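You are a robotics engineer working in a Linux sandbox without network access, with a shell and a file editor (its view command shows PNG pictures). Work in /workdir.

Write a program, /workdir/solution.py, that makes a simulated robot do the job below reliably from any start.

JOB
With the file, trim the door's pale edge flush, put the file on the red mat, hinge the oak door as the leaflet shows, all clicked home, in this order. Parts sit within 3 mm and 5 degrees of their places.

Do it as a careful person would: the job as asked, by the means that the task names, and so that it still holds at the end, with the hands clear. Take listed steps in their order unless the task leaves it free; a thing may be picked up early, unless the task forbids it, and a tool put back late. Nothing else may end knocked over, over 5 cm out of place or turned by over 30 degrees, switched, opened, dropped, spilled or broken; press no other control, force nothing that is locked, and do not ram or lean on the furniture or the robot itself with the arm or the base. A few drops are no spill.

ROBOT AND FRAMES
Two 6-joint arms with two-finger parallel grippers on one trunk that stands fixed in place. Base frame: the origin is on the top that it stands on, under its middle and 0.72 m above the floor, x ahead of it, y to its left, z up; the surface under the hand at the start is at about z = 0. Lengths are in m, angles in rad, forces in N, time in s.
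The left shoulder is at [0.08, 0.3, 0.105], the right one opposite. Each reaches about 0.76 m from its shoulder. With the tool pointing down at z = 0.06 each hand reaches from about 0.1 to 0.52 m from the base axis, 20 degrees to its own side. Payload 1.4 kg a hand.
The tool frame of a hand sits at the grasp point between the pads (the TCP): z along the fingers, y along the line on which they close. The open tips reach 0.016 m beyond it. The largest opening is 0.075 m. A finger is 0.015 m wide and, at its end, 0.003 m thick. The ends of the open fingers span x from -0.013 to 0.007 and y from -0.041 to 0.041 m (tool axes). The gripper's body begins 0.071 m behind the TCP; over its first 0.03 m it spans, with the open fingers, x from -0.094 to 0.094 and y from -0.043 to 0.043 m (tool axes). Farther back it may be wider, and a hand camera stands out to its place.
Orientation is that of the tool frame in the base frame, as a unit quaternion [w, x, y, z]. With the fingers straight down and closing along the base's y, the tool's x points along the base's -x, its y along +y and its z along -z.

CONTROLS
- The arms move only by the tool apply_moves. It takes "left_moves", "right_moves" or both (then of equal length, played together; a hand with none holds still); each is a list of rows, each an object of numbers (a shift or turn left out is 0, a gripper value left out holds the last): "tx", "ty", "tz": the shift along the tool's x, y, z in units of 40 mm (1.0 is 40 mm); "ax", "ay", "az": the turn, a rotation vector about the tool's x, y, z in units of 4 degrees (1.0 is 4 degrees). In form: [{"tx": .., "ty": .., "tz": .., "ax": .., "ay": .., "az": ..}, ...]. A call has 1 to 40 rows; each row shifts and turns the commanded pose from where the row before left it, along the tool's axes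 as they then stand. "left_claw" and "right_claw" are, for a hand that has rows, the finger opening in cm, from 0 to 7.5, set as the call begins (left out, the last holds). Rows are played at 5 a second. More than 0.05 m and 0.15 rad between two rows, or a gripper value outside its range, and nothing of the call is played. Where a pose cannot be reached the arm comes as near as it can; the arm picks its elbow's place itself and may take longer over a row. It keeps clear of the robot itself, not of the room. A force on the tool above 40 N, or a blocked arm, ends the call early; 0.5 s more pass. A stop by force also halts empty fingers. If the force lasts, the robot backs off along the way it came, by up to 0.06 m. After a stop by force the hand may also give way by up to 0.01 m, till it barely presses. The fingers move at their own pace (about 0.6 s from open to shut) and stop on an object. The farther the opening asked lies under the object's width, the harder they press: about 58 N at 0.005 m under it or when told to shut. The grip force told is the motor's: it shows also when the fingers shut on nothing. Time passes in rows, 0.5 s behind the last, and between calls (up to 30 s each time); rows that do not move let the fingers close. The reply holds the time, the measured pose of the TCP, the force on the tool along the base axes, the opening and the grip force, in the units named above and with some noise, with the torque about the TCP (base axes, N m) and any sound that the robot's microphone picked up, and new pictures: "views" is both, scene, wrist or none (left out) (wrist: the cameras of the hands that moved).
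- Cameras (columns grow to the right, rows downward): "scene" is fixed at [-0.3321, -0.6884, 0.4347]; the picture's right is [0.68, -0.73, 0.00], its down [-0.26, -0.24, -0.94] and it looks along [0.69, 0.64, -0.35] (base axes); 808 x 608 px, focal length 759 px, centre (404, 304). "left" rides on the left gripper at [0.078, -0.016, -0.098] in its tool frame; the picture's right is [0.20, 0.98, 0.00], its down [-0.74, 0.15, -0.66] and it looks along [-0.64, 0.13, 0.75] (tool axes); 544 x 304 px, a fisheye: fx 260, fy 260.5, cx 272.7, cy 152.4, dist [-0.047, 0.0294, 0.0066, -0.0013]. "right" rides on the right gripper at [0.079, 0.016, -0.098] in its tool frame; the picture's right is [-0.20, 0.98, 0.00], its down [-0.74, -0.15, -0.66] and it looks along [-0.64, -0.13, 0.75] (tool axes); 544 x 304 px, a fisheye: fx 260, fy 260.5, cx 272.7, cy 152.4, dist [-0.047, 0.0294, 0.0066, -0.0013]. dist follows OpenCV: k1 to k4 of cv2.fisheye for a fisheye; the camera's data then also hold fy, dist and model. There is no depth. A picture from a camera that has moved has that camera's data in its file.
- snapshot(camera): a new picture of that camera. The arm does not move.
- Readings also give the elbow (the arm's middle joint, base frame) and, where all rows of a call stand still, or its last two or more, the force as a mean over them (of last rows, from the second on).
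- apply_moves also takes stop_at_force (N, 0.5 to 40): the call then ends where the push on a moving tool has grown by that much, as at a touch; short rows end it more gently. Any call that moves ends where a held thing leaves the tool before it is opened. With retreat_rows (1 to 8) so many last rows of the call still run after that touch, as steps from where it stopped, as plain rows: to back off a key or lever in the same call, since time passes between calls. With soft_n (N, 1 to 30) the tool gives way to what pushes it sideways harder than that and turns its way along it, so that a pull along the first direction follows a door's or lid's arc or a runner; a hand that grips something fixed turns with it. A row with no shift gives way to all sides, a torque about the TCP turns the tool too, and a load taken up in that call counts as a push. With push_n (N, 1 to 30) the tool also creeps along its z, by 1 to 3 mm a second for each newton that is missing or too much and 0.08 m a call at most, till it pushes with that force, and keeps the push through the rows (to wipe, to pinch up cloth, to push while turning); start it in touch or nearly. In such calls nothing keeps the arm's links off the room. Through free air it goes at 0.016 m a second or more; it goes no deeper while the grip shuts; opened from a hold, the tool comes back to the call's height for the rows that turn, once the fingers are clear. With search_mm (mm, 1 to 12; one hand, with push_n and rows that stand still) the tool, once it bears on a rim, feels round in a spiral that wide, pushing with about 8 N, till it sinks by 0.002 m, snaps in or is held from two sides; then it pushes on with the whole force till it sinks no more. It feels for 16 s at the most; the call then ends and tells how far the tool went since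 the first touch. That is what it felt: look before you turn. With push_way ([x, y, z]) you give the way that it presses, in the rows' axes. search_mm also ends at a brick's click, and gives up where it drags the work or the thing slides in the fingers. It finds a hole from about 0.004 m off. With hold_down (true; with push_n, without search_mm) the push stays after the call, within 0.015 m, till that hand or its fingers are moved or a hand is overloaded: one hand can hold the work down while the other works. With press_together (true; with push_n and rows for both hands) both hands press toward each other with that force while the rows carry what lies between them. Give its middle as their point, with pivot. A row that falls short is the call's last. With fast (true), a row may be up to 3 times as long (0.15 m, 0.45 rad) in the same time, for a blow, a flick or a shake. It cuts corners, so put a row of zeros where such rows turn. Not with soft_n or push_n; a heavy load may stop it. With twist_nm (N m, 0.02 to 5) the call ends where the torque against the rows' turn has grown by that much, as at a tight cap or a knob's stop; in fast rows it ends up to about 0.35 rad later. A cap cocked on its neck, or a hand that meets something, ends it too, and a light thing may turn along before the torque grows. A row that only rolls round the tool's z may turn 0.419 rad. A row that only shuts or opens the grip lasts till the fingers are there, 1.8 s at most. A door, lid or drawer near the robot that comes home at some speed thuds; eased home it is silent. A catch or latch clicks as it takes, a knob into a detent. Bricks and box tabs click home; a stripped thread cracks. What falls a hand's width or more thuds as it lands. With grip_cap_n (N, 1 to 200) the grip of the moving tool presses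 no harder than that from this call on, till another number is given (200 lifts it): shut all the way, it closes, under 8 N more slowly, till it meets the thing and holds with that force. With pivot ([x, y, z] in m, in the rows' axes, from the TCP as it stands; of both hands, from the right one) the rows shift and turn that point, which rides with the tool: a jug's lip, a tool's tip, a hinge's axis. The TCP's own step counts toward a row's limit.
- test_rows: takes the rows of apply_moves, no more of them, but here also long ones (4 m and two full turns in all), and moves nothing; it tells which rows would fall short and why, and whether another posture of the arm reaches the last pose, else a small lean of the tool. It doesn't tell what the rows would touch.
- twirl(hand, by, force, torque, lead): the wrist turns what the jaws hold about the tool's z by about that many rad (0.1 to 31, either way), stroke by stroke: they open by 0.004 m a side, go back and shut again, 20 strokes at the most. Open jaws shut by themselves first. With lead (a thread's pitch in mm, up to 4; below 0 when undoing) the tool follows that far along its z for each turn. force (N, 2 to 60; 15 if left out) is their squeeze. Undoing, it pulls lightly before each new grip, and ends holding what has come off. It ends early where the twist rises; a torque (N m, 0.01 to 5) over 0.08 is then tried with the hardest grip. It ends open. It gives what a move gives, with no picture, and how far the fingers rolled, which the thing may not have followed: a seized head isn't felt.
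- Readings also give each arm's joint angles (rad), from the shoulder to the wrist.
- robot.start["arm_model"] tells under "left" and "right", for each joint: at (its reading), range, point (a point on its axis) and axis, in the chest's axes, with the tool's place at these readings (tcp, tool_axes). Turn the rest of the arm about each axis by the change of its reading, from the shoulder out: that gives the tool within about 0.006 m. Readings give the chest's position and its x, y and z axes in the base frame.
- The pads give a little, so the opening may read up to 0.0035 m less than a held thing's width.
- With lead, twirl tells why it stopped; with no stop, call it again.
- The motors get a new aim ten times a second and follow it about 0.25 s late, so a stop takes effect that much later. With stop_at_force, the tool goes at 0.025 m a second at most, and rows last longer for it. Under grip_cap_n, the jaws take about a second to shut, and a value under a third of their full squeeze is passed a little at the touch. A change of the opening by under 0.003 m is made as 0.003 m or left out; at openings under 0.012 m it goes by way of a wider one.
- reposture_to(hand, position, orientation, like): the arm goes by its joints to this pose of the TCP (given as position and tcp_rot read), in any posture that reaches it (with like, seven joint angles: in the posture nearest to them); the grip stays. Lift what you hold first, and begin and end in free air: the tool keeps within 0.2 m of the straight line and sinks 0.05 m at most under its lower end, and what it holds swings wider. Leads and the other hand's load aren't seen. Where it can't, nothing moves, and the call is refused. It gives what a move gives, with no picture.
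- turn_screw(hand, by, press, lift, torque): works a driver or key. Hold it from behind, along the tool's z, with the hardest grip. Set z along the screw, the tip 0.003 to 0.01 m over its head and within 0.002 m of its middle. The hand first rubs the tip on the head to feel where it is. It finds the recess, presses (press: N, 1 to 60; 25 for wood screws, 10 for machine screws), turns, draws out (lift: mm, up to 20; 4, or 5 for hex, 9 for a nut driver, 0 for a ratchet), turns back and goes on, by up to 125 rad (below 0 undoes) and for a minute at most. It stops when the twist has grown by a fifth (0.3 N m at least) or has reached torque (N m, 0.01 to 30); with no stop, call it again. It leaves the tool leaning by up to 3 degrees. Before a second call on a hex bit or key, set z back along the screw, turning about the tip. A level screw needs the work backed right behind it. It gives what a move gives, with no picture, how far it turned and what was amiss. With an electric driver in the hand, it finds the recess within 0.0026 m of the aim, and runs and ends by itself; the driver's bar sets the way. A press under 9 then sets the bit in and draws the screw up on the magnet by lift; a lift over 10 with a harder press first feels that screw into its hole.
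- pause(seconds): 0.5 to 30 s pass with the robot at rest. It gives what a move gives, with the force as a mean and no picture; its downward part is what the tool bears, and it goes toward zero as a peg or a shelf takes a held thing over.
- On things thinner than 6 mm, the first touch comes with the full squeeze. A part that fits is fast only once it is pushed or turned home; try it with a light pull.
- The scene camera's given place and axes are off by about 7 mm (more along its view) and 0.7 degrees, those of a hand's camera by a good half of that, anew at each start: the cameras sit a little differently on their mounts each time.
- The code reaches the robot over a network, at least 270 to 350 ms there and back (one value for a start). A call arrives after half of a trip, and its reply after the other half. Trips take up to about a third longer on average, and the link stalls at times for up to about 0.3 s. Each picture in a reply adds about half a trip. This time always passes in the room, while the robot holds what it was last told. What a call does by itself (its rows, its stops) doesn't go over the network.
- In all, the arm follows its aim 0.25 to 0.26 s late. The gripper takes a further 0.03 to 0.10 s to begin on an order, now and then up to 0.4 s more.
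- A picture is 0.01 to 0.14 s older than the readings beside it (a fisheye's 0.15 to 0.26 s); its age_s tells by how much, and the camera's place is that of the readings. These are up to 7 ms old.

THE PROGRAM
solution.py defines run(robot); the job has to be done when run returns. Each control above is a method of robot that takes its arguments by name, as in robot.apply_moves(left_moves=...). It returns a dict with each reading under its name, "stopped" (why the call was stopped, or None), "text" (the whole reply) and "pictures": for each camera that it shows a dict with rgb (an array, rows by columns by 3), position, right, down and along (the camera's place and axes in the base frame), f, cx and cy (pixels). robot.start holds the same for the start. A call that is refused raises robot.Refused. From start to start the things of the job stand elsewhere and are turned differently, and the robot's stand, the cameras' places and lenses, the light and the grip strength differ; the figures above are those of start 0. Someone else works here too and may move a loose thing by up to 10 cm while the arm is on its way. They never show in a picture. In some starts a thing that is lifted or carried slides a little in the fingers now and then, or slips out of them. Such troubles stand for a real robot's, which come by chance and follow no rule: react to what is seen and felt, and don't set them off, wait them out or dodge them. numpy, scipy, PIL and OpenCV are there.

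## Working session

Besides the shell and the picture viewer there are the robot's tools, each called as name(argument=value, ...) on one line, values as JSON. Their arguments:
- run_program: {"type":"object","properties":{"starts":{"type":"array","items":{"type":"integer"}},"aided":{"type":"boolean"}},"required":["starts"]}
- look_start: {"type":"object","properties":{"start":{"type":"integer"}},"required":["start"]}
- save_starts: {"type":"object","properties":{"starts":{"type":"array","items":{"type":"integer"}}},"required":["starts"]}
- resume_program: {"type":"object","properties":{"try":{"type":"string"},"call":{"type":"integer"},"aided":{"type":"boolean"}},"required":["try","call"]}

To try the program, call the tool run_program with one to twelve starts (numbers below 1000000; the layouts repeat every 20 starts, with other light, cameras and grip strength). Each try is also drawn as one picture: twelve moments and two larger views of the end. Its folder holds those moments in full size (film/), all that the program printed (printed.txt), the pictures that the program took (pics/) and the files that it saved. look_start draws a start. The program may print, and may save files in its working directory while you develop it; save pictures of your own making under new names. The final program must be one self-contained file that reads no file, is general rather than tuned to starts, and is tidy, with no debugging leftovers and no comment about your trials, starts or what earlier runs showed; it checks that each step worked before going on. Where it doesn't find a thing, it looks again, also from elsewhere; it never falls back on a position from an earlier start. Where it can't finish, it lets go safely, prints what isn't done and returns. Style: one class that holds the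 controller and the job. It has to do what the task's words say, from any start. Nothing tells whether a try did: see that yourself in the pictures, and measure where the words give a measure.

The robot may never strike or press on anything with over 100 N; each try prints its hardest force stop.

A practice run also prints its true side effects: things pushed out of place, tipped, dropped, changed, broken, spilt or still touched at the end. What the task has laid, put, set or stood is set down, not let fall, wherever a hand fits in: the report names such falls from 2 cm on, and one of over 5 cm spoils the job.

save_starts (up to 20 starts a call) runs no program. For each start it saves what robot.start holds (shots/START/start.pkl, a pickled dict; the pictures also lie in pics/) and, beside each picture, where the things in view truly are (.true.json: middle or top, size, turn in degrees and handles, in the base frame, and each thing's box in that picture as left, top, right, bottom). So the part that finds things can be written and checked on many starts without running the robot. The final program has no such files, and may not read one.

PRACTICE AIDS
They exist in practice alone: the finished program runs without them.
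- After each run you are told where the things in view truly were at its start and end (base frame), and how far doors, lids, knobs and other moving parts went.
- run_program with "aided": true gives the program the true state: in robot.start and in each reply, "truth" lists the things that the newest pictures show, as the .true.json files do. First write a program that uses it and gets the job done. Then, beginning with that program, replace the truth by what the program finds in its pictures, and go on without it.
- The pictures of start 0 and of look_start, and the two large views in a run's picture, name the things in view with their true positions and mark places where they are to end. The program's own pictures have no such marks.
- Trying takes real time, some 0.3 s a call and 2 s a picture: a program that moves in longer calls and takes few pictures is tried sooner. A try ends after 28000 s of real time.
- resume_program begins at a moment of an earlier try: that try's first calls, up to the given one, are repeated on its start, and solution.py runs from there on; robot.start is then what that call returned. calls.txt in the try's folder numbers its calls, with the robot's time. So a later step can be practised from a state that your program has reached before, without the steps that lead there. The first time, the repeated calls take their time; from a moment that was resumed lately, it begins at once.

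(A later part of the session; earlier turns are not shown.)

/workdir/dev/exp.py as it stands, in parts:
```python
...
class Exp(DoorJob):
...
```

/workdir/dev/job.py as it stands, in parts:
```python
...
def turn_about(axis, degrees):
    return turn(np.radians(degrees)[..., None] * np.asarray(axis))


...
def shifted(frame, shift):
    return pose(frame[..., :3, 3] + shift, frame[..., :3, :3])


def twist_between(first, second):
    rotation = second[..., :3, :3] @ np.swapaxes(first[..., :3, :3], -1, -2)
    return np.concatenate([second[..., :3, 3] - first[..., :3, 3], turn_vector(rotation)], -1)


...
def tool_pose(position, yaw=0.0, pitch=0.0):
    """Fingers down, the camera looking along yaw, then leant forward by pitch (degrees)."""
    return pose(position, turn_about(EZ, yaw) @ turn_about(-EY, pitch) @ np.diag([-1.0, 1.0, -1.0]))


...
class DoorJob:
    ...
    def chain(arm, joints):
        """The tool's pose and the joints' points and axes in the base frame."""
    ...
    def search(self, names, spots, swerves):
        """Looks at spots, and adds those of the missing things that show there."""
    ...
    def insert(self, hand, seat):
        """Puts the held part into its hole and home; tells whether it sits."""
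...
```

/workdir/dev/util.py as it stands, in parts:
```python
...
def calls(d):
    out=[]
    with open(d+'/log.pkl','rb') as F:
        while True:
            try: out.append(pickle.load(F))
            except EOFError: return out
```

```bash
cd /workdir/dev; cat exp.py sub.py tv.py util.py sv.py build.sh; cat ../solution.py
```

```text
import os, time, glob
from util import *
class Spy:
    """counts calls, keeps replies"""
    def __init__(s,robot,n=0): s.r=robot; s.start=robot.start; s.Refused=robot.Refused; s.n=n; s.job=None; s.last=robot.start; s.truth=robot.start.get('truth') or []
    def __getattr__(s,name):
        f=getattr(s.r,name)
        def g(**k):
            o=f(**k); s.n+=1; s.last=o
            with open('log.pkl','ab') as F: pickle.dump((s.n,name,k,{a:b for a,b in o.items() if a!='pictures'}),F)
            if 'truth' in o and o.get('pictures'): s.truth=o['truth']
            odd=[l[:170] for l in o['text'].split('\n') if 'heard' in l or 'out of reach' in l]
            if o.get('stopped') or odd: say(s.n,'!!',(o.get('stopped') or '')[:170],*odd)
            return o
        return g
def say(*a):
    with open('trace.txt','a') as F: print(*a,file=F)
def mm(v,k=1): return np.round(np.asarray(v)*1e3,k).tolist() if k else np.round(np.asarray(v)*1e3).astype(int).tolist()
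def tw(a,b): return np.round(twist_between(a,b)*[1e3,1e3,1e3,57.3,57.3,57.3],1).tolist()
def tilt(F): return np.degrees(np.arccos(np.clip(F[2,2],-1,1)))
def tp(T): return 'y%.0f p%.0f s%.0f'%(np.degrees(np.arctan2(-T[0,1],T[1,1])),np.degrees(np.arcsin(-T[2,0])),np.degrees(np.arcsin(T[2,1])))
def ps(F): return '%s t%.0f h%.0f'%(mm(F[:3,3],0),tilt(F),heading(F))
class Exp(DoorJob):
    def __init__(s,robot,resume=None):
        if resume:
            s.__dict__.update(load(resume)); n=s.robot; s.robot=Spy(robot,n[0]); s.robot.start=n[1]; s.nv=1000; s.reading=robot.start
            s.shapes,s.floor,s.gripper=make_shapes(),make_floor(),make_gripper()
            for p in s.parts: p.shape=s.shapes[p.shape.name]
        else:
            super().__init__(Spy(robot)); s.nv=0
            s.num=int(os.getcwd().split('start')[1].split('_')[0]); s.origin=true_board(s.num)
    def checkpoint(s,name):
        d=dict(s.__dict__); d['robot']=(s.robot.n,s.robot.start)
        for k in ('shapes','floor','gripper'): d.pop(k)
        pickle.dump(d,open(f'ck_{name}.pkl','wb')); say('checkpoint',name,'call',s.robot.n)
    def look(s,hand,*a,**k):
        v=super().look(hand,*a,**k); s.nv+=1
        d=Record(**{k:x for k,x in vars(v).items() if k not in('smooth','blocked','gripper')}); d.truth=s.robot.truth; d.origin=s.origin; d.opening=s.opening(hand); d.call=s.robot.n
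        d.mount=s.mount(hand); h=s.arms[hand].held; d.held=h and (h.shape.name,h.in_hand); d.parts=[(p.shape.name,p.pose,p.seated) for p in s.parts if p is not h]
        pickle.dump(d,open(f'v{s.nv:03d}.pkl','wb')); s.last=v
        if v.agree<.45 or length(v.twist[:3])>.003: say(s.robot.n,f'   look v{s.nv} agree {v.agree:.2f} twist',mm(v.twist[:3]))
        return v
    def vs(s,shape,F):
        L=[t for t in s.robot.truth if t['name'].split()[-1]==shape.name and 'goal' not in t['name']]
        if not L or F is None: return 'no truth'
        c=apply(F,shape.corners); c=(c.min(0)+c.max(0))/2 if 0 else apply(F,shape.middle)
        t=min(L,key=lambda t:length(np.array(t['centre'])-s.origin-c))
        return 'err %s t%s y%s'%(mm(c+s.origin-t['centre']),t['tilt'],t['yaw'])
    def note(s,what,*a):
        n=s.robot.n
        if what in('examine','hover'): p,F,sh=a; say(n,f'v{s.nv}',what,p.shape.name,F is not None and ps(F),'share %.2f'%sh,s.vs(p.shape,F),*(['moved',tw(p.pose,F)] if what=='hover' else []))
        elif what=='in hand':
            p,F,sh=a; h=[h for h in HANDS if s.arms[h].held is p][0]; d=tw(p.in_hand,F)
            say(n,f'v{s.nv}',' in hand',d[0::2],'share %.2f'%sh,'agree %.2f'%s.last.agree,ps(s.tool(h)@F),s.vs(p.shape,s.tool(h)@F))
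        elif what=='shut': p,h,T=a; say(n,' shut miss',tw(T,s.tool(h)),'w',s.opening(h))
        elif what in('shake','push','stroked'):
            h,F=(a[0],a[1]) if what!='stroked' else ('right',a[0]); say(n,'  ',what,*a[2:],tw(F,s.held_pose(h)),'F',s.reading[h+'_force'],'w',s.opening(h))
        elif what=='plan':
            p,q=a; G=p.shape.grips.frames[q.grip]; s.checkpoint(f'p{n}')
            say(n,'PLAN',p.shape.name,ps(p.pose),'c %.1f'%q.cost,q.hand,'g',q.grip//90,tp(p.pose@q.twin@G),'->',ps(q.target),tp(q.target@G),'final' if q.final else 'stage')
        elif what=='ridges': say(n,'ridges',np.round(a[0][::5]*100).astype(int).tolist())
        else: say(n,'  ',what,*[np.round(x,3) if not isinstance(x,str) else x for x in a])
    def trim_edge(s):
        s.checkpoint('trim'); return super().trim_edge()
    def hinge_door(s):
        s.checkpoint('hinge'); return super().hinge_door()
def sub(f,a,b,n=1):
    f='/workdir/dev/src/'+f; s=open(f).read(); assert s.count(a)>=1,(f,a); open(f,'w').write(s.replace(a,b,n))
from exp import *
SH=make_shapes()
def getv(run,n,j=None):
    d=glob.glob(f'/workdir/runs/{run}*')[0]; v=load(f'{d}/v{n:03d}.pkl'); v.smooth=cv2.GaussianBlur(v.rgb.astype(np.float32),(0,0),.7)
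    v.gripper=DoorJob.gripper_mask(None,v,v.tool,v.opening); return v
def overlay(v,items,scale=2,crop=None,gamma=.8):
    im=big(v,scale,gamma)
    for shape,F,col in items:
        way=unit((v.frame[:3,3]-apply(F,shape.middle))@F[:3,:3]); rows=shape.table[round(np.degrees(np.arccos(way[2]))/10),round(np.degrees(np.arctan2(way[1],way[0]))/10)%36]
        dots(im,v,apply(F,rows[:,:3]),scale,col,.9)
    if crop is not None:
        P,h=crop; c=np.round((project(v,P)+.5)*scale).astype(int); h*=scale; im=np.pad(im,((2*h,)*2,(2*h,)*2,(0,0)))[c[1]+h:c[1]+3*h,c[0]+h:c[0]+3*h]
    return im[::-1,::-1].copy()
def label(im,t): cv2.putText(im,t,(3,13),0,.45,(0,255,0)); return im
import pickle, cv2, numpy as np
from job import *
np.set_printoptions(linewidth=200,suppress=True,precision=2)
def save(f,im): cv2.imwrite('/workdir/pics/'+f,np.ascontiguousarray(im[...,::-1] if im.ndim==3 else im))
def grid(ims,cols):
    h=max(i.shape[0] for i in ims); w=max(i.shape[1] for i in ims); r=(len(ims)+cols-1)//cols
    M=np.zeros((h*r,w*cols,3),np.uint8)
    for k,i in enumerate(ims): M[k//cols*h:k//cols*h+i.shape[0],k%cols*w:k%cols*w+i.shape[1]]=i if i.ndim==3 else i[...,None]
    return M
def load(f): return pickle.load(open(f,'rb'))
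def start(s): return load(f'/workdir/shots/{s}/start.pkl')
def true_board(s):
    import json
    return np.array([t for t in json.load(open(f'/workdir/shots/{s%20}/pics/000_scene.true.json'))['things'] if 'board' in t['name']][0]['centre'][:2]+[0])
def big(view,scale=1,gamma=1):
    return cv2.resize((255*(view.rgb/255.)**gamma).astype(np.uint8),None,fx=scale,fy=scale,interpolation=cv2.INTER_CUBIC)
def dots(im,view,P,scale=1,col=(0,255,0),r=1):
    for u in (project(view,P)+.5)*scale-.5:
        if abs(u).max()<1e4: cv2.circle(im,tuple(np.round(u*8).astype(int).tolist()),int(r*8),col,-1,cv2.LINE_AA,3)
    return im
def lines(im,view,Ls,scale=1,col=(0,255,0)):
    for L in Ls:
        uv=(project(view,L)+0.5)*scale-0.5
        cv2.polylines(im,[np.round(np.clip(uv,-5000,5000)*8).astype(np.int32)],False,col,1,cv2.LINE_AA,3)
    return im
def outline(im,mask,scale=1,col=(0,255,255)):
    m=cv2.resize(mask.astype(np.uint8),None,fx=scale,fy=scale,interpolation=cv2.INTER_NEAREST)
    cv2.drawContours(im,cv2.findContours(m,cv2.RETR_LIST,cv2.CHAIN_APPROX_NONE)[0],-1,col,1); return im
def offline(s):
    j=DoorJob(Record(start=start(s))); j.board=pose(true_board(s)); return j
def calls(d):
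    out=[]
    with open(d+'/log.pkl','rb') as F:
        while True:
            try: out.append(pickle.load(F))
            except EOFError: return out
"""sv.py out cols scale run:n,n,n ..."""
import sys,glob; from util import *
out,cols,scale=sys.argv[1],int(sys.argv[2]),float(sys.argv[3]); ims=[]
for a in sys.argv[4:]:
    r,ns=a.split(':'); d=glob.glob(f'/workdir/runs/{r}*')[0]
    for n in ns.split(','):
        im=big(load(f'{d}/v{int(n):03d}.pkl'),scale,.8)[::-1,::-1].copy(); cv2.putText(im,f'{r}:{n}',(4,14),0,.45,(0,255,0)); ims.append(im)
save(out,grid(ims,cols))
#!/bin/sh
cd /workdir/dev; cat src/*.py > job.py
import sys,re; sys.path.insert(0,'/workdir/dev')
from exp import *
def probe(j,h,T0,way,n=38,step=.004):
    """T0 nominal base frame pose; one long row to it, then small rows"""
    arm=j.arms[h]; here=j.chain(arm,arm.aim)[0]; t=twist_between(here,T0); A=here[:3,:3].T
    rows=[dict(zip(("tx","ty","tz","ax","ay","az"),np.r_[A@t[:3]/.04,np.degrees(A@t[3:])/4].tolist()))]
    d=T0[:3,:3].T@way*step/.04; rows+=[dict(tx=d[0],ty=d[1],tz=d[2])]*n
    o=j.robot.r.test_rows(**{h+'_moves':rows}); m=re.search(r'row (\d+)[^\n]*',o['text'])
    if not m: return 'free '+o['text'][:80]
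    k=int(m.group(1)); T=shifted(T0,way*step*(k-1)); c=apply(T,arm.mount[:3,3])-arm.points[0]*(1,1,0); q=j.unchain(arm,T)
    P=j.gripper_points(T,j.opening(h))[:-27]-arm.points[0]*(1,1,0); r=length(P[:,:2]); i=r.argmin()
    return 'k%d tcp r%.3f cam r%.3f z%.3f grip r%.3f z%.3f q%s %s'%(k,length((T[:3,3]-arm.points[0])[:2]),length(c[:2]),c[2],r[i],P[i,2],np.round(q,2).tolist(),m.group(0)[:70])
def run(robot):
    j=Exp(robot,resume='/workdir/runs/023_start26/ck_trim.pkl'); h='right'; arm=j.arms[h]
    arm.aim=j.read_joints(h)
    print('w',j.opening(h))
    for yaw in (50,30,70): print(yaw,probe(j,h,tool_pose((.2,-.06,.05),yaw,27),-EY))
    if j.opening(h)<.05: return
    h='left'; arm=j.arms[h]
    for b,z,rel,p in [(0,.02,0,0),(0,.06,0,0),(0,.12,0,0),(0,.02,0,25),(0,.02,0,45),(0,.02,0,-20),(0,.02,0,-40),(-45,.02,0,-40),(-45,.02,45,-30),(-45,.02,90,0),(-45,.02,90,-40),(-45,.02,90,40),(-45,.02,-90,0),(-45,.02,-115,0),(-45,.02,60,0),(-80,.02,0,0),(-80,.06,0,25),(60,.02,0,0)]:
        u=turn_about(EZ,float(b))@EX; r0=.19 if p<-10 else .25
        print(b,z,rel,p,probe(j,h,tool_pose(arm.points[0]*(1,1,0)+u*r0+z*EZ,b+rel,p),-u))
    T=j.read_pose(h); q=j.read_joints(h); t0=j.reading['time']
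    o=robot.reposture_to(hand=h,position=list(j.reading[h+'_position']),orientation=list(j.reading[h+'_tcp_rot']),like=list(j.reading[h+'_joint angles'])); j.reading=o
    print(tw(T,j.read_pose(h)),o['time']-t0,o['text'][-300:])
```

```bash
cd /workdir/dev; cat > t26.py <<'E'
from util import *
import glob
for d in sorted(glob.glob('/workdir/runs/*')):
    try: L=calls(d)
    except Exception as e: continue
    for n,name,k,o in L:
        if 'out of reach' in o['text'] or o.get('stopped'):
            print(d[-11:],n,name,len(k.get('left_moves',k.get('right_moves',[]))),'|',o.get('stopped'),'|',[l[:330] for l in o['text'].split('\n') if 'reach' in l])
E
python t26.py | cut -c1-520 | head -20; cat ../runs/023_start26/trace.txt | cut -c1-170 | head -70
```

```text
2    look v1 agree 0.91 twist [5.4, 21.6, -0.8]
7    look v5 agree 0.88 twist [7.3, -1.4, 0.0]
20 v16 examine hinge [-119, 234, 17] t0 h0 share 0.30 err [0.5, -0.6, -0.0] t0 y-90.0
22 v18 examine hinge [-119, 335, 18] t0 h0 share 0.28 err [-0.2, -0.3, 0.5] t0 y-90.0
24 v20 examine pin [0, 210, 17] t0 h112 share 0.24 err [0.4, -0.3, -0.8] t0 y-90.0
26 v22 examine pin [0, 300, 17] t0 h-154 share 0.27 err [0.3, -0.5, -1.0] t0 y-90.0
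28 v24 examine pin [0, 345, 18] t0 h119 share 0.28 err [0.3, -0.5, -0.4] t0 y-90.0
30 v26 examine pin [1, 255, 17] t0 h130 share 0.26 err [0.6, -0.4, -1.0] t0 y-90.0
32 v28 examine cover [74, 285, 19] t0 h-180 share 0.51 err [-0.6, -0.1, 0.3] t0 y-90.0
34 v30 examine cover [74, 235, 19] t0 h-180 share 0.52 err [-0.7, -0.2, 0.4] t0 y-90.0
checkpoint trim call 34
38 v33 examine file [8, -300, 29] t2 h30 share 0.86 err [8.4, 5.0, 1.2] t1 y30.0
39 v34 hover file [7, -301, 29] t2 h30 share 0.08 err [7.4, 3.6, 1.2] t1 y30.0 moved [-1.1, -1.4, 0.0, 0.0, 0.0, 0.3]
41 v36 examine file [8, -303, 29] t2 h28 share 0.72 err [7.9, 2.2, 1.2] t1 y30.0
42 v37 hover file [5, -303, 29] t1 h30 share 0.08 err [4.7, 2.2, 1.2] t1 y30.0 moved [-3.3, 0.0, 0.0, -0.0, 0.0, 1.6]
47  shut miss [0.6, 0.7, 0.3, 0.0, -0.2, 0.0] w 0.0223
48    stretch [-0.14 -0.09] 50.0 0.94
49 v38  in hand [-0.1, 0.1, 0.0] share -0.05 agree 0.87 [-150, -125, 68] t3 h50 err [2.9, 4.6, 2.0] t1 y51.0
51 !!  right hand out of reach, approached as far as the arm can: row 10 (row 10: the arm would meet the robot's body; short by 0.013 m and 0.0 rad)
52    stretch [-0.1  -0.04] 50.0 0.922
53 v39  in hand [0.1, -0.1, -0.0] share -0.04 agree 0.81 [-150, -95, 54] t3 h50 err [3.4, 2.9, -2.0] t8 y52.0
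54 v40  in hand [0.1, 0.0, -0.0] share -0.04 agree 0.82 [-151, -94, 57] t3 h51 err [2.9, 3.8, -2.0] t9 y53.0
55 v41  in hand [0.2, 0.0, -0.0] share -0.04 agree 0.84 [-156, -86, 63] t1 h49 err [3.9, 3.5, -2.1] t10 y50.0
58    stroked [-17.4, -1.7, -7.0, -0.8, 3.9, 1.3] F [-1.3, 3.0, 6.3] w 0.0224
60    stroked [-16.9, -3.7, -7.2, -1.1, 3.8, 0.8] F [-1.6, 2.0, 5.8] w 0.0224
61    stretch [-0.05  0.01] 50.0 0.918
62 v42  in hand [0.1, 0.0, 0.0] share -0.05 agree 0.80 [-156, -33, 67] t3 h50 err [3.1, 4.9, -2.0] t19 y50.0
63 v43  in hand [0.1, 0.1, 0.0] share -0.05 agree 0.79 [-155, -34, 67] t3 h50 err [3.8, 4.4, -2.1] t19 y50.0
64 v44  in hand [0.1, 0.0, -0.0] share -0.05 agree 0.79 [-151, -34, 67] t3 h50 err [3.6, 4.5, -1.7] t19 y51.0
67    stroked [-8.4, -1.5, -1.5, -0.7, 1.3, 0.9] F [-3.0, 1.5, 7.1] w 0.0223
69    stroked [-7.4, -4.2, -2.2, -1.3, 1.1, 0.4] F [-1.5, 2.2, 4.5] w 0.0223
70    stretch [-0.01  0.05] 50.0 0.927
71 !! stopped in row 3 (right hand): the held thing left the tool; the commanded pose is now the measured one
80 v49 examine file [-239, 3, 9] t2 h81 share 0.29 err [1.6, 0.1, 1.7] t1 y82.0
83 ridges [-15, -23, -25, -21, -16, -17, -16, -24, -17, -25, -24, -23, -13, -8, -10, -12, -11, -11, -2, -4, 0, 3, 30, 30, 30, 31, 31, 30, 32]Traceback (most recent call last):
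  File "/workdir/dev/t26.py", line 6, in <module>
    for n,name,k,o in L:
        ^^^^^^^^^^
ValueError: too many values to unpack (expected 4)
```

```bash
cd /workdir/dev; sed -i 's/for n,name,k,o in L:/for n,name,k,o in [x for x in L if len(x)==4]:/' t26.py; python t26.py 2>&1| cut -c1-520 | head -20; cat ../runs/023_start24/trace.txt | cut -c1-170 | head -70; cat ../runs/025_start26/printed.txt | cut -c1-200
```

```text
015_start26 17 apply_moves 12 | stopped in row 4 (left hand): the held thing left the tool; the commanded pose is now the measured one | []
015_start46 25 apply_moves 5 | stopped in row 5 (left hand): it sank and bears again, or is held from two sides; the commanded pose is now the measured one | []
015_start66 16 apply_moves 4 | stopped in row 4 (left hand): the held thing left the tool; the commanded pose is now the measured one | []
015_start66 93 apply_moves 5 | stopped in row 5 (left hand): it sank and bears again, or is held from two sides; the commanded pose is now the measured one | []
015_start66 100 apply_moves 5 | stopped in row 5 (left hand): it sank and bears again, or is held from two sides; the commanded pose is now the measured one | []
22_start117 20 apply_moves 12 | None | ["left hand out of reach, approached as far as the arm can: row 7 (row 7: the arm would meet the robot's body; short by 0.004 m and 0.017 rad)"]
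22_start117 21 apply_moves 16 | None | ["left hand out of reach, approached as far as the arm can: row 1 (row 1: the arm would meet the robot's body; short by 0.004 m and 0.105 rad)"]
22_start117 22 apply_moves 12 | None | ["left hand out of reach, approached as far as the arm can: row 1 (row 1: the arm would meet the robot's body; short by 0.003 m and 0.052 rad)"]
023_start24 12 apply_moves 32 | None | ['right hand out of reach, approached as far as the arm can: row 25 (row 25: the arm would meet the other arm; short by 0.021 m and 0.052 rad)']
023_start24 13 apply_moves 30 | None | ['left hand out of reach, approached as far as the arm can: row 2 (row 2: the arm would meet the other arm; short by 0.022 m and 0.07 rad)']
023_start24 14 apply_moves 12 | None | ['right hand out of reach, approached as far as the arm can: row 2 (row 2: the arm would meet the other arm; short by 0.032 m and 0.122 rad)']
023_start24 16 apply_moves 31 | None | ['right hand out of reach, approached as far as the arm can: row 22 (row 22: the arm would meet the other arm; short by 0.023 m and 0.052 rad)']
023_start24 18 apply_moves 29 | None | ['right hand out of reach, approached as far as the arm can: row 22 (row 22: the arm would meet the other arm; short by 0.022 m and 0.035 rad)']
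023_start24 20 apply_moves 30 | None | ['right hand out of reach, approached as far as the arm can: row 23 (row 23: the arm would meet the other arm; short by 0.004 m and 0.0 rad)']
023_start24 21 apply_moves 18 | None | ['right hand out of reach, approached as far as the arm can: row 3 (row 3: the arm would meet the other arm; short by 0.01 m and 0.07 rad)']
023_start24 22 apply_moves 14 | None | ['right hand out of reach, approached as far as the arm can: row 2 (row 2: the arm would meet the other arm; short by 0.009 m and 0.052 rad)']
023_start24 23 apply_moves 17 | None | ['right hand out of reach, approached as far as the arm can: row 2 (row 2: the arm would meet the other arm; short by 0.008 m and 0.087 rad)']
023_start24 25 apply_moves 25 | None | ['right hand out of reach, approached as far as the arm can: row 22 (row 22: the arm would meet the other arm; short by 0.021 m and 0.017 rad)']
023_start24 26 apply_moves 25 | None | ['right hand out of reach, approached as far as the arm can: row 2 (row 2: the arm would meet the other arm; short by 0.003 m and 0.07 rad)']
023_start24 30 apply_moves 26 | None | ['right hand out of reach, approached as far as the arm can: row 4 (row 4: the arm would meet the other arm; short by 0.004 m and 0.052 rad)']
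2    look v1 agree 0.93 twist [-1.7, -7.2, 3.0]
7    look v5 agree 0.89 twist [-8.8, -1.2, 2.7]
12 !!  right hand out of reach, approached as far as the arm can: row 25 (row 25: the arm would meet the other arm; short by 0.021 m and 0.052 rad)
13 !!  left hand out of reach, approached as far as the arm can: row 2 (row 2: the arm would meet the other arm; short by 0.022 m and 0.07 rad)
14 !!  right hand out of reach, approached as far as the arm can: row 2 (row 2: the arm would meet the other arm; short by 0.032 m and 0.122 rad)
16 !!  right hand out of reach, approached as far as the arm can: row 22 (row 22: the arm would meet the other arm; short by 0.023 m and 0.052 rad)
18 !!  right hand out of reach, approached as far as the arm can: row 22 (row 22: the arm would meet the other arm; short by 0.022 m and 0.035 rad)
20 !!  right hand out of reach, approached as far as the arm can: row 23 (row 23: the arm would meet the other arm; short by 0.004 m and 0.0 rad)
21 !!  right hand out of reach, approached as far as the arm can: row 3 (row 3: the arm would meet the other arm; short by 0.01 m and 0.07 rad)
21 v9 examine hinge False share 0.00 no truth
22 !!  right hand out of reach, approached as far as the arm can: row 2 (row 2: the arm would meet the other arm; short by 0.009 m and 0.052 rad)
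23 !!  right hand out of reach, approached as far as the arm can: row 2 (row 2: the arm would meet the other arm; short by 0.008 m and 0.087 rad)
24 v9 examine hinge False share 0.00 no truth
25 !!  right hand out of reach, approached as far as the arm can: row 22 (row 22: the arm would meet the other arm; short by 0.021 m and 0.017 rad)
26 !!  right hand out of reach, approached as far as the arm can: row 2 (row 2: the arm would meet the other arm; short by 0.003 m and 0.07 rad)
27 v9 examine pin False share 0.00 no truth
29 v11 examine pin [-140, -176, 24] t62 h18 share -0.04 err [-138.7, -385.2, 6.9] t0 y-90.0
30 !!  right hand out of reach, approached as far as the arm can: row 4 (row 4: the arm would meet the other arm; short by 0.004 m and 0.052 rad)
31 !!  right hand out of reach, approached as far as the arm can: row 2 (row 2: the arm would meet the other arm; short by 0.015 m and 0.07 rad)
32 v11 examine pin False share 0.00 no truth
33 !!  right hand out of reach, approached as far as the arm can: row 20 (row 20: the arm would meet the other arm; short by 0.016 m and 0.017 rad)
34 !!  right hand out of reach, approached as far as the arm can: row 2 (row 2: the arm would meet the other arm; short by 0.011 m and 0.087 rad)
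34 v11 examine pin False share 0.00 no truth
36 !!  right hand out of reach, approached as far as the arm can: row 25 (row 25: the arm would meet the other arm; short by 0.021 m and 0.017 rad)
37 !!  right hand out of reach, approached as far as the arm can: row 2 (row 2: the arm would meet the other arm; short by 0.006 m and 0.087 rad)
37 v11 examine cover False share 0.00 no truth
38 !!  right hand out of reach, approached as far as the arm can: row 2 (row 2: the arm would meet the other arm; short by 0.013 m and 0.017 rad)
39 !!  right hand out of reach, approached as far as the arm can: row 2 (row 2: the arm would meet the other arm; short by 0.01 m and 0.087 rad)
40 !!  right hand out of reach, approached as far as the arm can: row 2 (row 2: the arm would meet the other arm; short by 0.007 m and 0.0 rad)
41 !!  right hand out of reach, approached as far as the arm can: row 2 (row 2: the arm would meet the other arm; short by 0.029 m and 0.035 rad)
41 v11 examine cover False share 0.00 no truth
42 !!  right hand out of reach, approached as far as the arm can: row 2 (row 2: the arm would meet the other arm; short by 0.03 m and 0.035 rad)
43 !!  right hand out of reach, approached as far as the arm can: row 2 (row 2: the arm would meet the other arm; short by 0.029 m and 0.035 rad)
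44 !!  right hand out of reach, approached as far as the arm can: row 3 (row 3: the arm would meet the other arm; short by 0.006 m and 0.017 rad)
45 !!  right hand out of reach, approached as far as the arm can: row 2 (row 2: the arm would meet the other arm; short by 0.007 m and 0.052 rad)
45 v11 examine cover False share 0.00 no truth
46 !!  right hand out of reach, approached as far as the arm can: row 6 (row 6: the arm would meet the other arm; short by 0.009 m and 0.017 rad)
47 !!  right hand out of reach, approached as far as the arm can: row 2 (row 2: the arm would meet the other arm; short by 0.012 m and 0.087 rad)
48 !!  right hand out of reach, approached as far as the arm can: row 19 (row 19: joint 4 at its end (1 is at the shoulder); short by 0.022 m and 0.035 rad)
49 v11 examine cover False share 0.00 no truth
checkpoint trim call 49
51 v13 examine file [6, -302, 29] t2 h29 share 0.66 err [6.3, 3.1, 1.2] t1 y30.0
w 0.075
50 k1 tcp r0.278 cam r0.175 z0.097 grip r0.179 z0.248 q[1.07, -0.19, 2.32, 0.54, 1.66, 0.17] row 1, 2, 3, 4, 5, 6, 7, 8, 9, 10, 11, 12, 13, 14, 15, 16, 17, 18, 19,
30 k1 tcp r0.278 cam r0.198 z0.097 grip r0.176 z0.248 q[1.12, -0.16, 2.29, 0.61, 1.83, 0.54] row 1, 2, 3, 4, 5, 6, 7, 8, 9, 10, 11, 12, 13, 14, 15, 16, 17, 18, 19,
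70 k28 tcp r0.192 cam r0.100 z0.097 grip r0.090 z0.248 q[0.65, -0.54, 2.53, 0.75, 1.32, -0.52] row 28, 29, 30, 31, 32, 33, 34, 35, 36, 37, 38, 39 (row 28: the arm wo
0 0.02 0 0 free every row is in reach
0 0.06 0 0 free every row is in reach
0 0.12 0 0 k1 tcp r0.250 cam r0.170 z0.217 grip r0.236 z0.188 q[0.0, 0.08, 1.76, 1.3, 1.57, -0.0] row 1, 2, 3, 4, 5, 6, 7, 8, 9, 10, 11, 12, 13, 14, 15, 16, 17, 18, 19,
0 0.02 0 25 k27 tcp r0.146 cam r0.035 z0.073 grip r0.070 z0.222 q[0.0, -0.78, 2.73, 0.75, 1.57, -0.0] row 27, 28, 29, 30, 31, 32, 33, 34, 35, 36, 37, 38, 39 (row 27: joint 
0 0.02 0 45 k5 tcp r0.234 cam r0.109 z0.031 grip r0.091 z0.179 q[0.0, -0.64, 2.84, 0.16, 1.57, -0.0] row 5, 6, 7, 8, 9, 10, 11, 12, 13, 14, 15, 16, 17, 18, 19, 20, 21, 22,
0 0.02 0 -20 free every row is in reach
0 0.02 0 -40 free every row is in reach
-45 0.02 0 -40 k1 tcp r0.190 cam r0.191 z0.146 grip r0.179 z0.012 q[0.79, 0.61, 1.81, 1.42, 1.57, -0.0] row 1, 2, 3, 4, 5, 6, 7, 8, 9, 10, 11, 12, 13, 14, 15, 16, 17, 18, 19,
-45 0.02 45 -30 k1 tcp r0.190 cam r0.188 z0.144 grip r0.153 z0.009 q[0.48, 0.37, 2.05, 1.2, 1.34, 0.43] row 1, 2, 3, 4, 5, 6, 7, 8, 9, 10, 11, 12, 13, 14 (row 1: joint 4 at i
-45 0.02 90 0 k1 tcp r0.250 cam r0.278 z0.117 grip r0.186 z0.063 q[0.61, 0.02, 2.23, 0.89, 1.57, 1.4] row 1, 2, 3, 4, 5, 6, 7, 8, 9, 10, 11, 12, 13, 14, 15, 16, 17, 18, 19,
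-45 0.02 90 -40 k1 tcp r0.190 cam r0.206 z0.146 grip r0.128 z0.057 q[0.15, 0.26, 2.32, 1.03, 1.03, 0.8] row 1, 2, 3, 4, 5, 6, 7, 8, 9, 10, 11, 12, 13, 14 (row 1: joint 4 at i
-45 0.02 90 40 k1 tcp r0.250 cam r0.293 z0.042 grip r0.186 z0.068 q[1.07, 0.13, 2.17, 1.07, 2.24, 1.94] row 1, 2, 3, 4, 5, 6, 7, 8, 9, 10, 11, 12, 13, 14, 15, 16, 17, 18, 19,
-45 0.02 -90 0 k1 tcp r0.250 cam r0.248 z0.117 grip r0.186 z0.063 q[0.96, 0.02, 2.23, 0.89, 1.57, -1.4] row 1, 2, 3, 4, 5, 6, 7, 8, 9, 10, 11, 12, 13, 14, 15, 16, 17, 18, 19,
-45 0.02 -115 0 k1 tcp r0.250 cam r0.282 z0.117 grip r0.170 z0.063 q[0.96, -0.05, 2.3, 0.89, 1.57, -1.84] row 1, 2, 3, 4, 5, 6, 7, 8, 9, 10, 11, 12, 13, 14, 15, 16, 17, 18, 19,
-45 0.02 60 0 k1 tcp r0.250 cam r0.236 z0.117 grip r0.193 z0.063 q[0.65, 0.1, 2.15, 0.89, 1.57, 0.91] row 1, 2, 3, 4, 5, 6, 7, 8, 9, 10, 11, 12, 13, 14, 15, 16, 17, 18, 19,
-80 0.02 0 0 k1 tcp r0.250 cam r0.170 z0.117 grip r0.236 z0.088 q[1.4, 0.17, 2.07, 0.9, 1.57, -0.0] row 1, 2, 3, 4, 5, 6, 7, 8, 9, 10, 11, 12, 13, 14, 15, 16, 17, 18, 19,
-80 0.06 0 25 k1 tcp r0.250 cam r0.137 z0.113 grip r0.166 z0.262 q[1.4, -0.29, 2.35, 0.65, 1.57, -0.0] row 1, 2, 3, 4, 5, 6, 7, 8, 9, 10, 11, 12, 13, 14, 15, 16, 17, 18, 19,
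60 0.02 0 0 k1 tcp r0.250 cam r0.170 z0.117 grip r0.236 z0.088 q[-1.05, 0.17, 2.07, 0.9, 1.57, -0.0] row 1, 2, 3, 4, 5, 6, 7, 8, 9, 10, 11, 12, 13, 14, 15, 16, 17, 18, 19,
[-0.1, 0.0, -0.2, -0.0, 0.1, 0.0] 9.599999999999994 
right_ft_torque: [-0.01, -0.01, -0.03]
right_grip_width: 0.075
right_gripper_force: 0.1
right_joint angles: [-0.517, -0.468, 0.0, 2.084, 1.389, 1.21, -1.107]
right_elbow: [-0.026, -0.2508, 0.341]
chest position: [-0.0, -0.0001, 0.1049]
chest axes: [[1.0, 0.0, 0.0], [0.0, 1.0, 0.0], [0.0, 0.0, 1.0]]
```

```bash
cd /workdir/runs; for d in 021* 022* 023*; do echo $d $(stat -c %y $(ls -tr $d/v*.pkl | head -1) | cut -c12-19) $(stat -c %y $d/log.pkl | cut -c12-19) $(ls $d/v*.pkl | wc -l) $(wc -l < $d/calls.txt); done; tail -5 023_start26/calls.txt | cut -c1-200; df -h /workdir | tail -1; du -sh /workdir/runs
```

```text
021_start46 09:27:02 09:32:41 48 142
022_start100 09:37:28 09:38:39 25 32
022_start105 09:37:01 09:38:21 27 34
022_start107 09:36:38 09:37:46 22 28
022_start110 09:37:29 09:38:40 26 33
022_start112 09:37:04 09:38:25 28 35
022_start113 09:37:01 09:38:28 29 37
022_start114 09:36:38 09:38:14 32 41
022_start116 09:37:04 09:38:27 29 37
022_start117 09:36:37 09:38:04 28 36
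022_start119 09:36:37 09:38:07 30 38
023_start24 10:27:30 10:30:15 13 51
023_start26 10:27:32 10:33:23 52 86
82 369.4 s apply_moves
83 372.4 s apply_moves
84 378.5 s apply_moves
85 381.8 s apply_moves
86 383.7 s apply_moves
/dev/vda        252G  3.5G   78G   5% /
1.7G	/workdir/runs
```

```bash
cd /workdir; cat > solution.py <<'E'
import sys,re; sys.path.insert(0,'/workdir/dev')
from exp import *
def probe(j,h,T0,way,n=37,step=.006):
    arm=j.arms[h]; here=j.chain(arm,arm.aim)[0]; t=twist_between(here,T0); A=here[:3,:3].T
    rows=[dict(zip(("tx","ty","tz","ax","ay","az"),np.r_[A@t[:3]/.04,np.degrees(A@t[3:])/4].tolist()))]
    d=T0[:3,:3].T@way*step/.04; rows+=[dict(tx=d[0],ty=d[1],tz=d[2])]*n
    o=j.robot.r.test_rows(**{h+'_moves':rows}); m=re.search(r'\(row (\d+): ([^;]*); short by ([\d.]+) m and ([\d.]+)',o['text'])
    if not m: return None,o['text']
    k=int(m.group(1)); return (k,shifted(T0,way*(step*(k-1)-float(m.group(3)))),m.group(2)),o['text']
def run(robot):
    j=Exp(robot); R=np.random.default_rng(int(j.num)); out=[]
    for i in range(160):
        h='left' if i%2 else 'right'; arm=j.arms[h]; sg=1 if h=='left' else -1
        b=R.uniform(-75,20)*sg; rel=R.uniform(-100,100); p=R.uniform(-40,45); z=R.uniform(.005,.13)
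        u=turn_about(EZ,float(b))@EX
        if i%4<2: T0=tool_pose(arm.points[0]*(1,1,0)+u*.31+z*EZ,b+rel,p); way=-u
        else:
            T0=tool_pose((.28,R.uniform(-.05,.15)*sg,z),-sg*40+rel,p); way=-EX
        r,text=probe(j,h,T0,way); out.append((h,i%4<2,b,rel,p,z,T0,way,r,text))
    pickle.dump((out,j.arms),open('probes.pkl','wb'))
    print(out[0][-1][:600])
E
echo
```

```text
(no output)
```

run_program(starts=[26,46], aided=true)

```text
start 26: the program ran to its end; ended at 54 s after 160 calls; force stops 0; side effects: none; picture: runs/026_start26/film.png
truly, at the start (base frame, m): file middle [0.369, -0.275, 0.028], turned 30.0 degrees; small oak door middle [0.319, 0.03, 0.041], turned -90.0 degrees; red mat top [0.369, -0.275, 0.021], turned -90.0 degrees; cup hinge middle [0.275, 0.265, 0.023], turned -90.0 degrees; cup hinge middle [0.275, 0.365, 0.023], turned -90.0 degrees; expanding pin middle [0.369, 0.24, 0.017], turned -90.0 degrees; expanding pin middle [0.369, 0.285, 0.017], turned -90.0 degrees; arm cover middle [0.444, 0.265, 0.019], turned -90.0 degrees; expanding pin middle [0.369, 0.33, 0.017], turned -90.0 degrees; expanding pin middle [0.369, 0.375, 0.017], turned -90.0 degrees; arm cover middle [0.444, 0.315, 0.019], turned -90.0 degrees; press leaflet middle [0.644, 0.255, 0.133], turned -90.0 degrees; hinge leaflet middle [0.644, -0.195, 0.133], turned -90.0 degrees; door job board middle [0.369, 0.03, 0.021], turned -90.0 degrees
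truly, at the end (base frame, m): file middle [0.369, -0.275, 0.028], turned 30.0 degrees; small oak door middle [0.319, 0.03, 0.041], turned -90.0 degrees; red mat top [0.369, -0.275, 0.021], turned -90.0 degrees; cup hinge middle [0.275, 0.265, 0.023], turned -90.0 degrees; cup hinge middle [0.275, 0.365, 0.023], turned -90.0 degrees; expanding pin middle [0.369, 0.24, 0.017], turned -90.0 degrees; expanding pin middle [0.369, 0.285, 0.017], turned -90.0 degrees; arm cover middle [0.444, 0.265, 0.019], turned -90.0 degrees; expanding pin middle [0.369, 0.33, 0.017], turned -90.0 degrees; expanding pin middle [0.369, 0.375, 0.017], turned -90.0 degrees; arm cover middle [0.444, 0.315, 0.019], turned -90.0 degrees; press leaflet middle [0.644, 0.255, 0.133], turned -90.0 degrees; hinge leaflet middle [0.644, -0.195, 0.133], turned -90.0 degrees; door job board middle [0.369, 0.03, 0.021], turned -90.0 degrees
right hand would fall short: row 1, 2, 3, 4, 5, 6, 7, 8, 9, 10, 11, 12, 13, 36, 37, 38 (row 1: joint 4 at its end (1 is at the shoulder); short by 0.116 m and 0.524 rad; no clear posture reaches the last pose from here)

start 46: the program ran to its end; ended at 47 s after 160 calls; force stops 0; side effects: none; picture: runs/026_start46/film.png
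truly, at the start (base frame, m): file middle [0.369, -0.275, 0.028], turned 30.0 degrees; small oak door middle [0.319, 0.03, 0.041], turned -90.0 degrees; red mat top [0.369, -0.275, 0.021], turned -90.0 degrees; cup hinge middle [0.275, 0.265, 0.023], turned -90.0 degrees; cup hinge middle [0.275, 0.365, 0.023], turned -90.0 degrees; expanding pin middle [0.369, 0.24, 0.017], turned -90.0 degrees; expanding pin middle [0.369, 0.285, 0.017], turned -90.0 degrees; arm cover middle [0.444, 0.265, 0.019], turned -90.0 degrees; expanding pin middle [0.369, 0.33, 0.017], turned -90.0 degrees; expanding pin middle [0.369, 0.375, 0.017], turned -90.0 degrees; arm cover middle [0.444, 0.315, 0.019], turned -90.0 degrees; press leaflet middle [0.644, 0.255, 0.133], turned -90.0 degrees; hinge leaflet middle [0.644, -0.195, 0.133], turned -90.0 degrees; door job board middle [0.369, 0.03, 0.021], turned -90.0 degrees
truly, at the end (base frame, m): file middle [0.369, -0.275, 0.028], turned 30.0 degrees; small oak door middle [0.319, 0.03, 0.041], turned -90.0 degrees; red mat top [0.369, -0.275, 0.021], turned -90.0 degrees; cup hinge middle [0.275, 0.265, 0.023], turned -90.0 degrees; cup hinge middle [0.275, 0.365, 0.023], turned -90.0 degrees; expanding pin middle [0.369, 0.24, 0.017], turned -90.0 degrees; expanding pin middle [0.369, 0.285, 0.017], turned -90.0 degrees; arm cover middle [0.444, 0.265, 0.019], turned -90.0 degrees; expanding pin middle [0.369, 0.33, 0.017], turned -90.0 degrees; expanding pin middle [0.369, 0.375, 0.017], turned -90.0 degrees; arm cover middle [0.444, 0.315, 0.019], turned -90.0 degrees; press leaflet middle [0.644, 0.255, 0.133], turned -90.0 degrees; hinge leaflet middle [0.644, -0.195, 0.133], turned -90.0 degrees; door job board middle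 [0.369, 0.03, 0.021], turned -90.0 degrees
right hand would fall short: row 34, 35, 36, 37, 38 (row 34: the arm would meet the robot's body; short by 0.007 m and 0.0 rad; no clear posture reaches the last pose from here)
```

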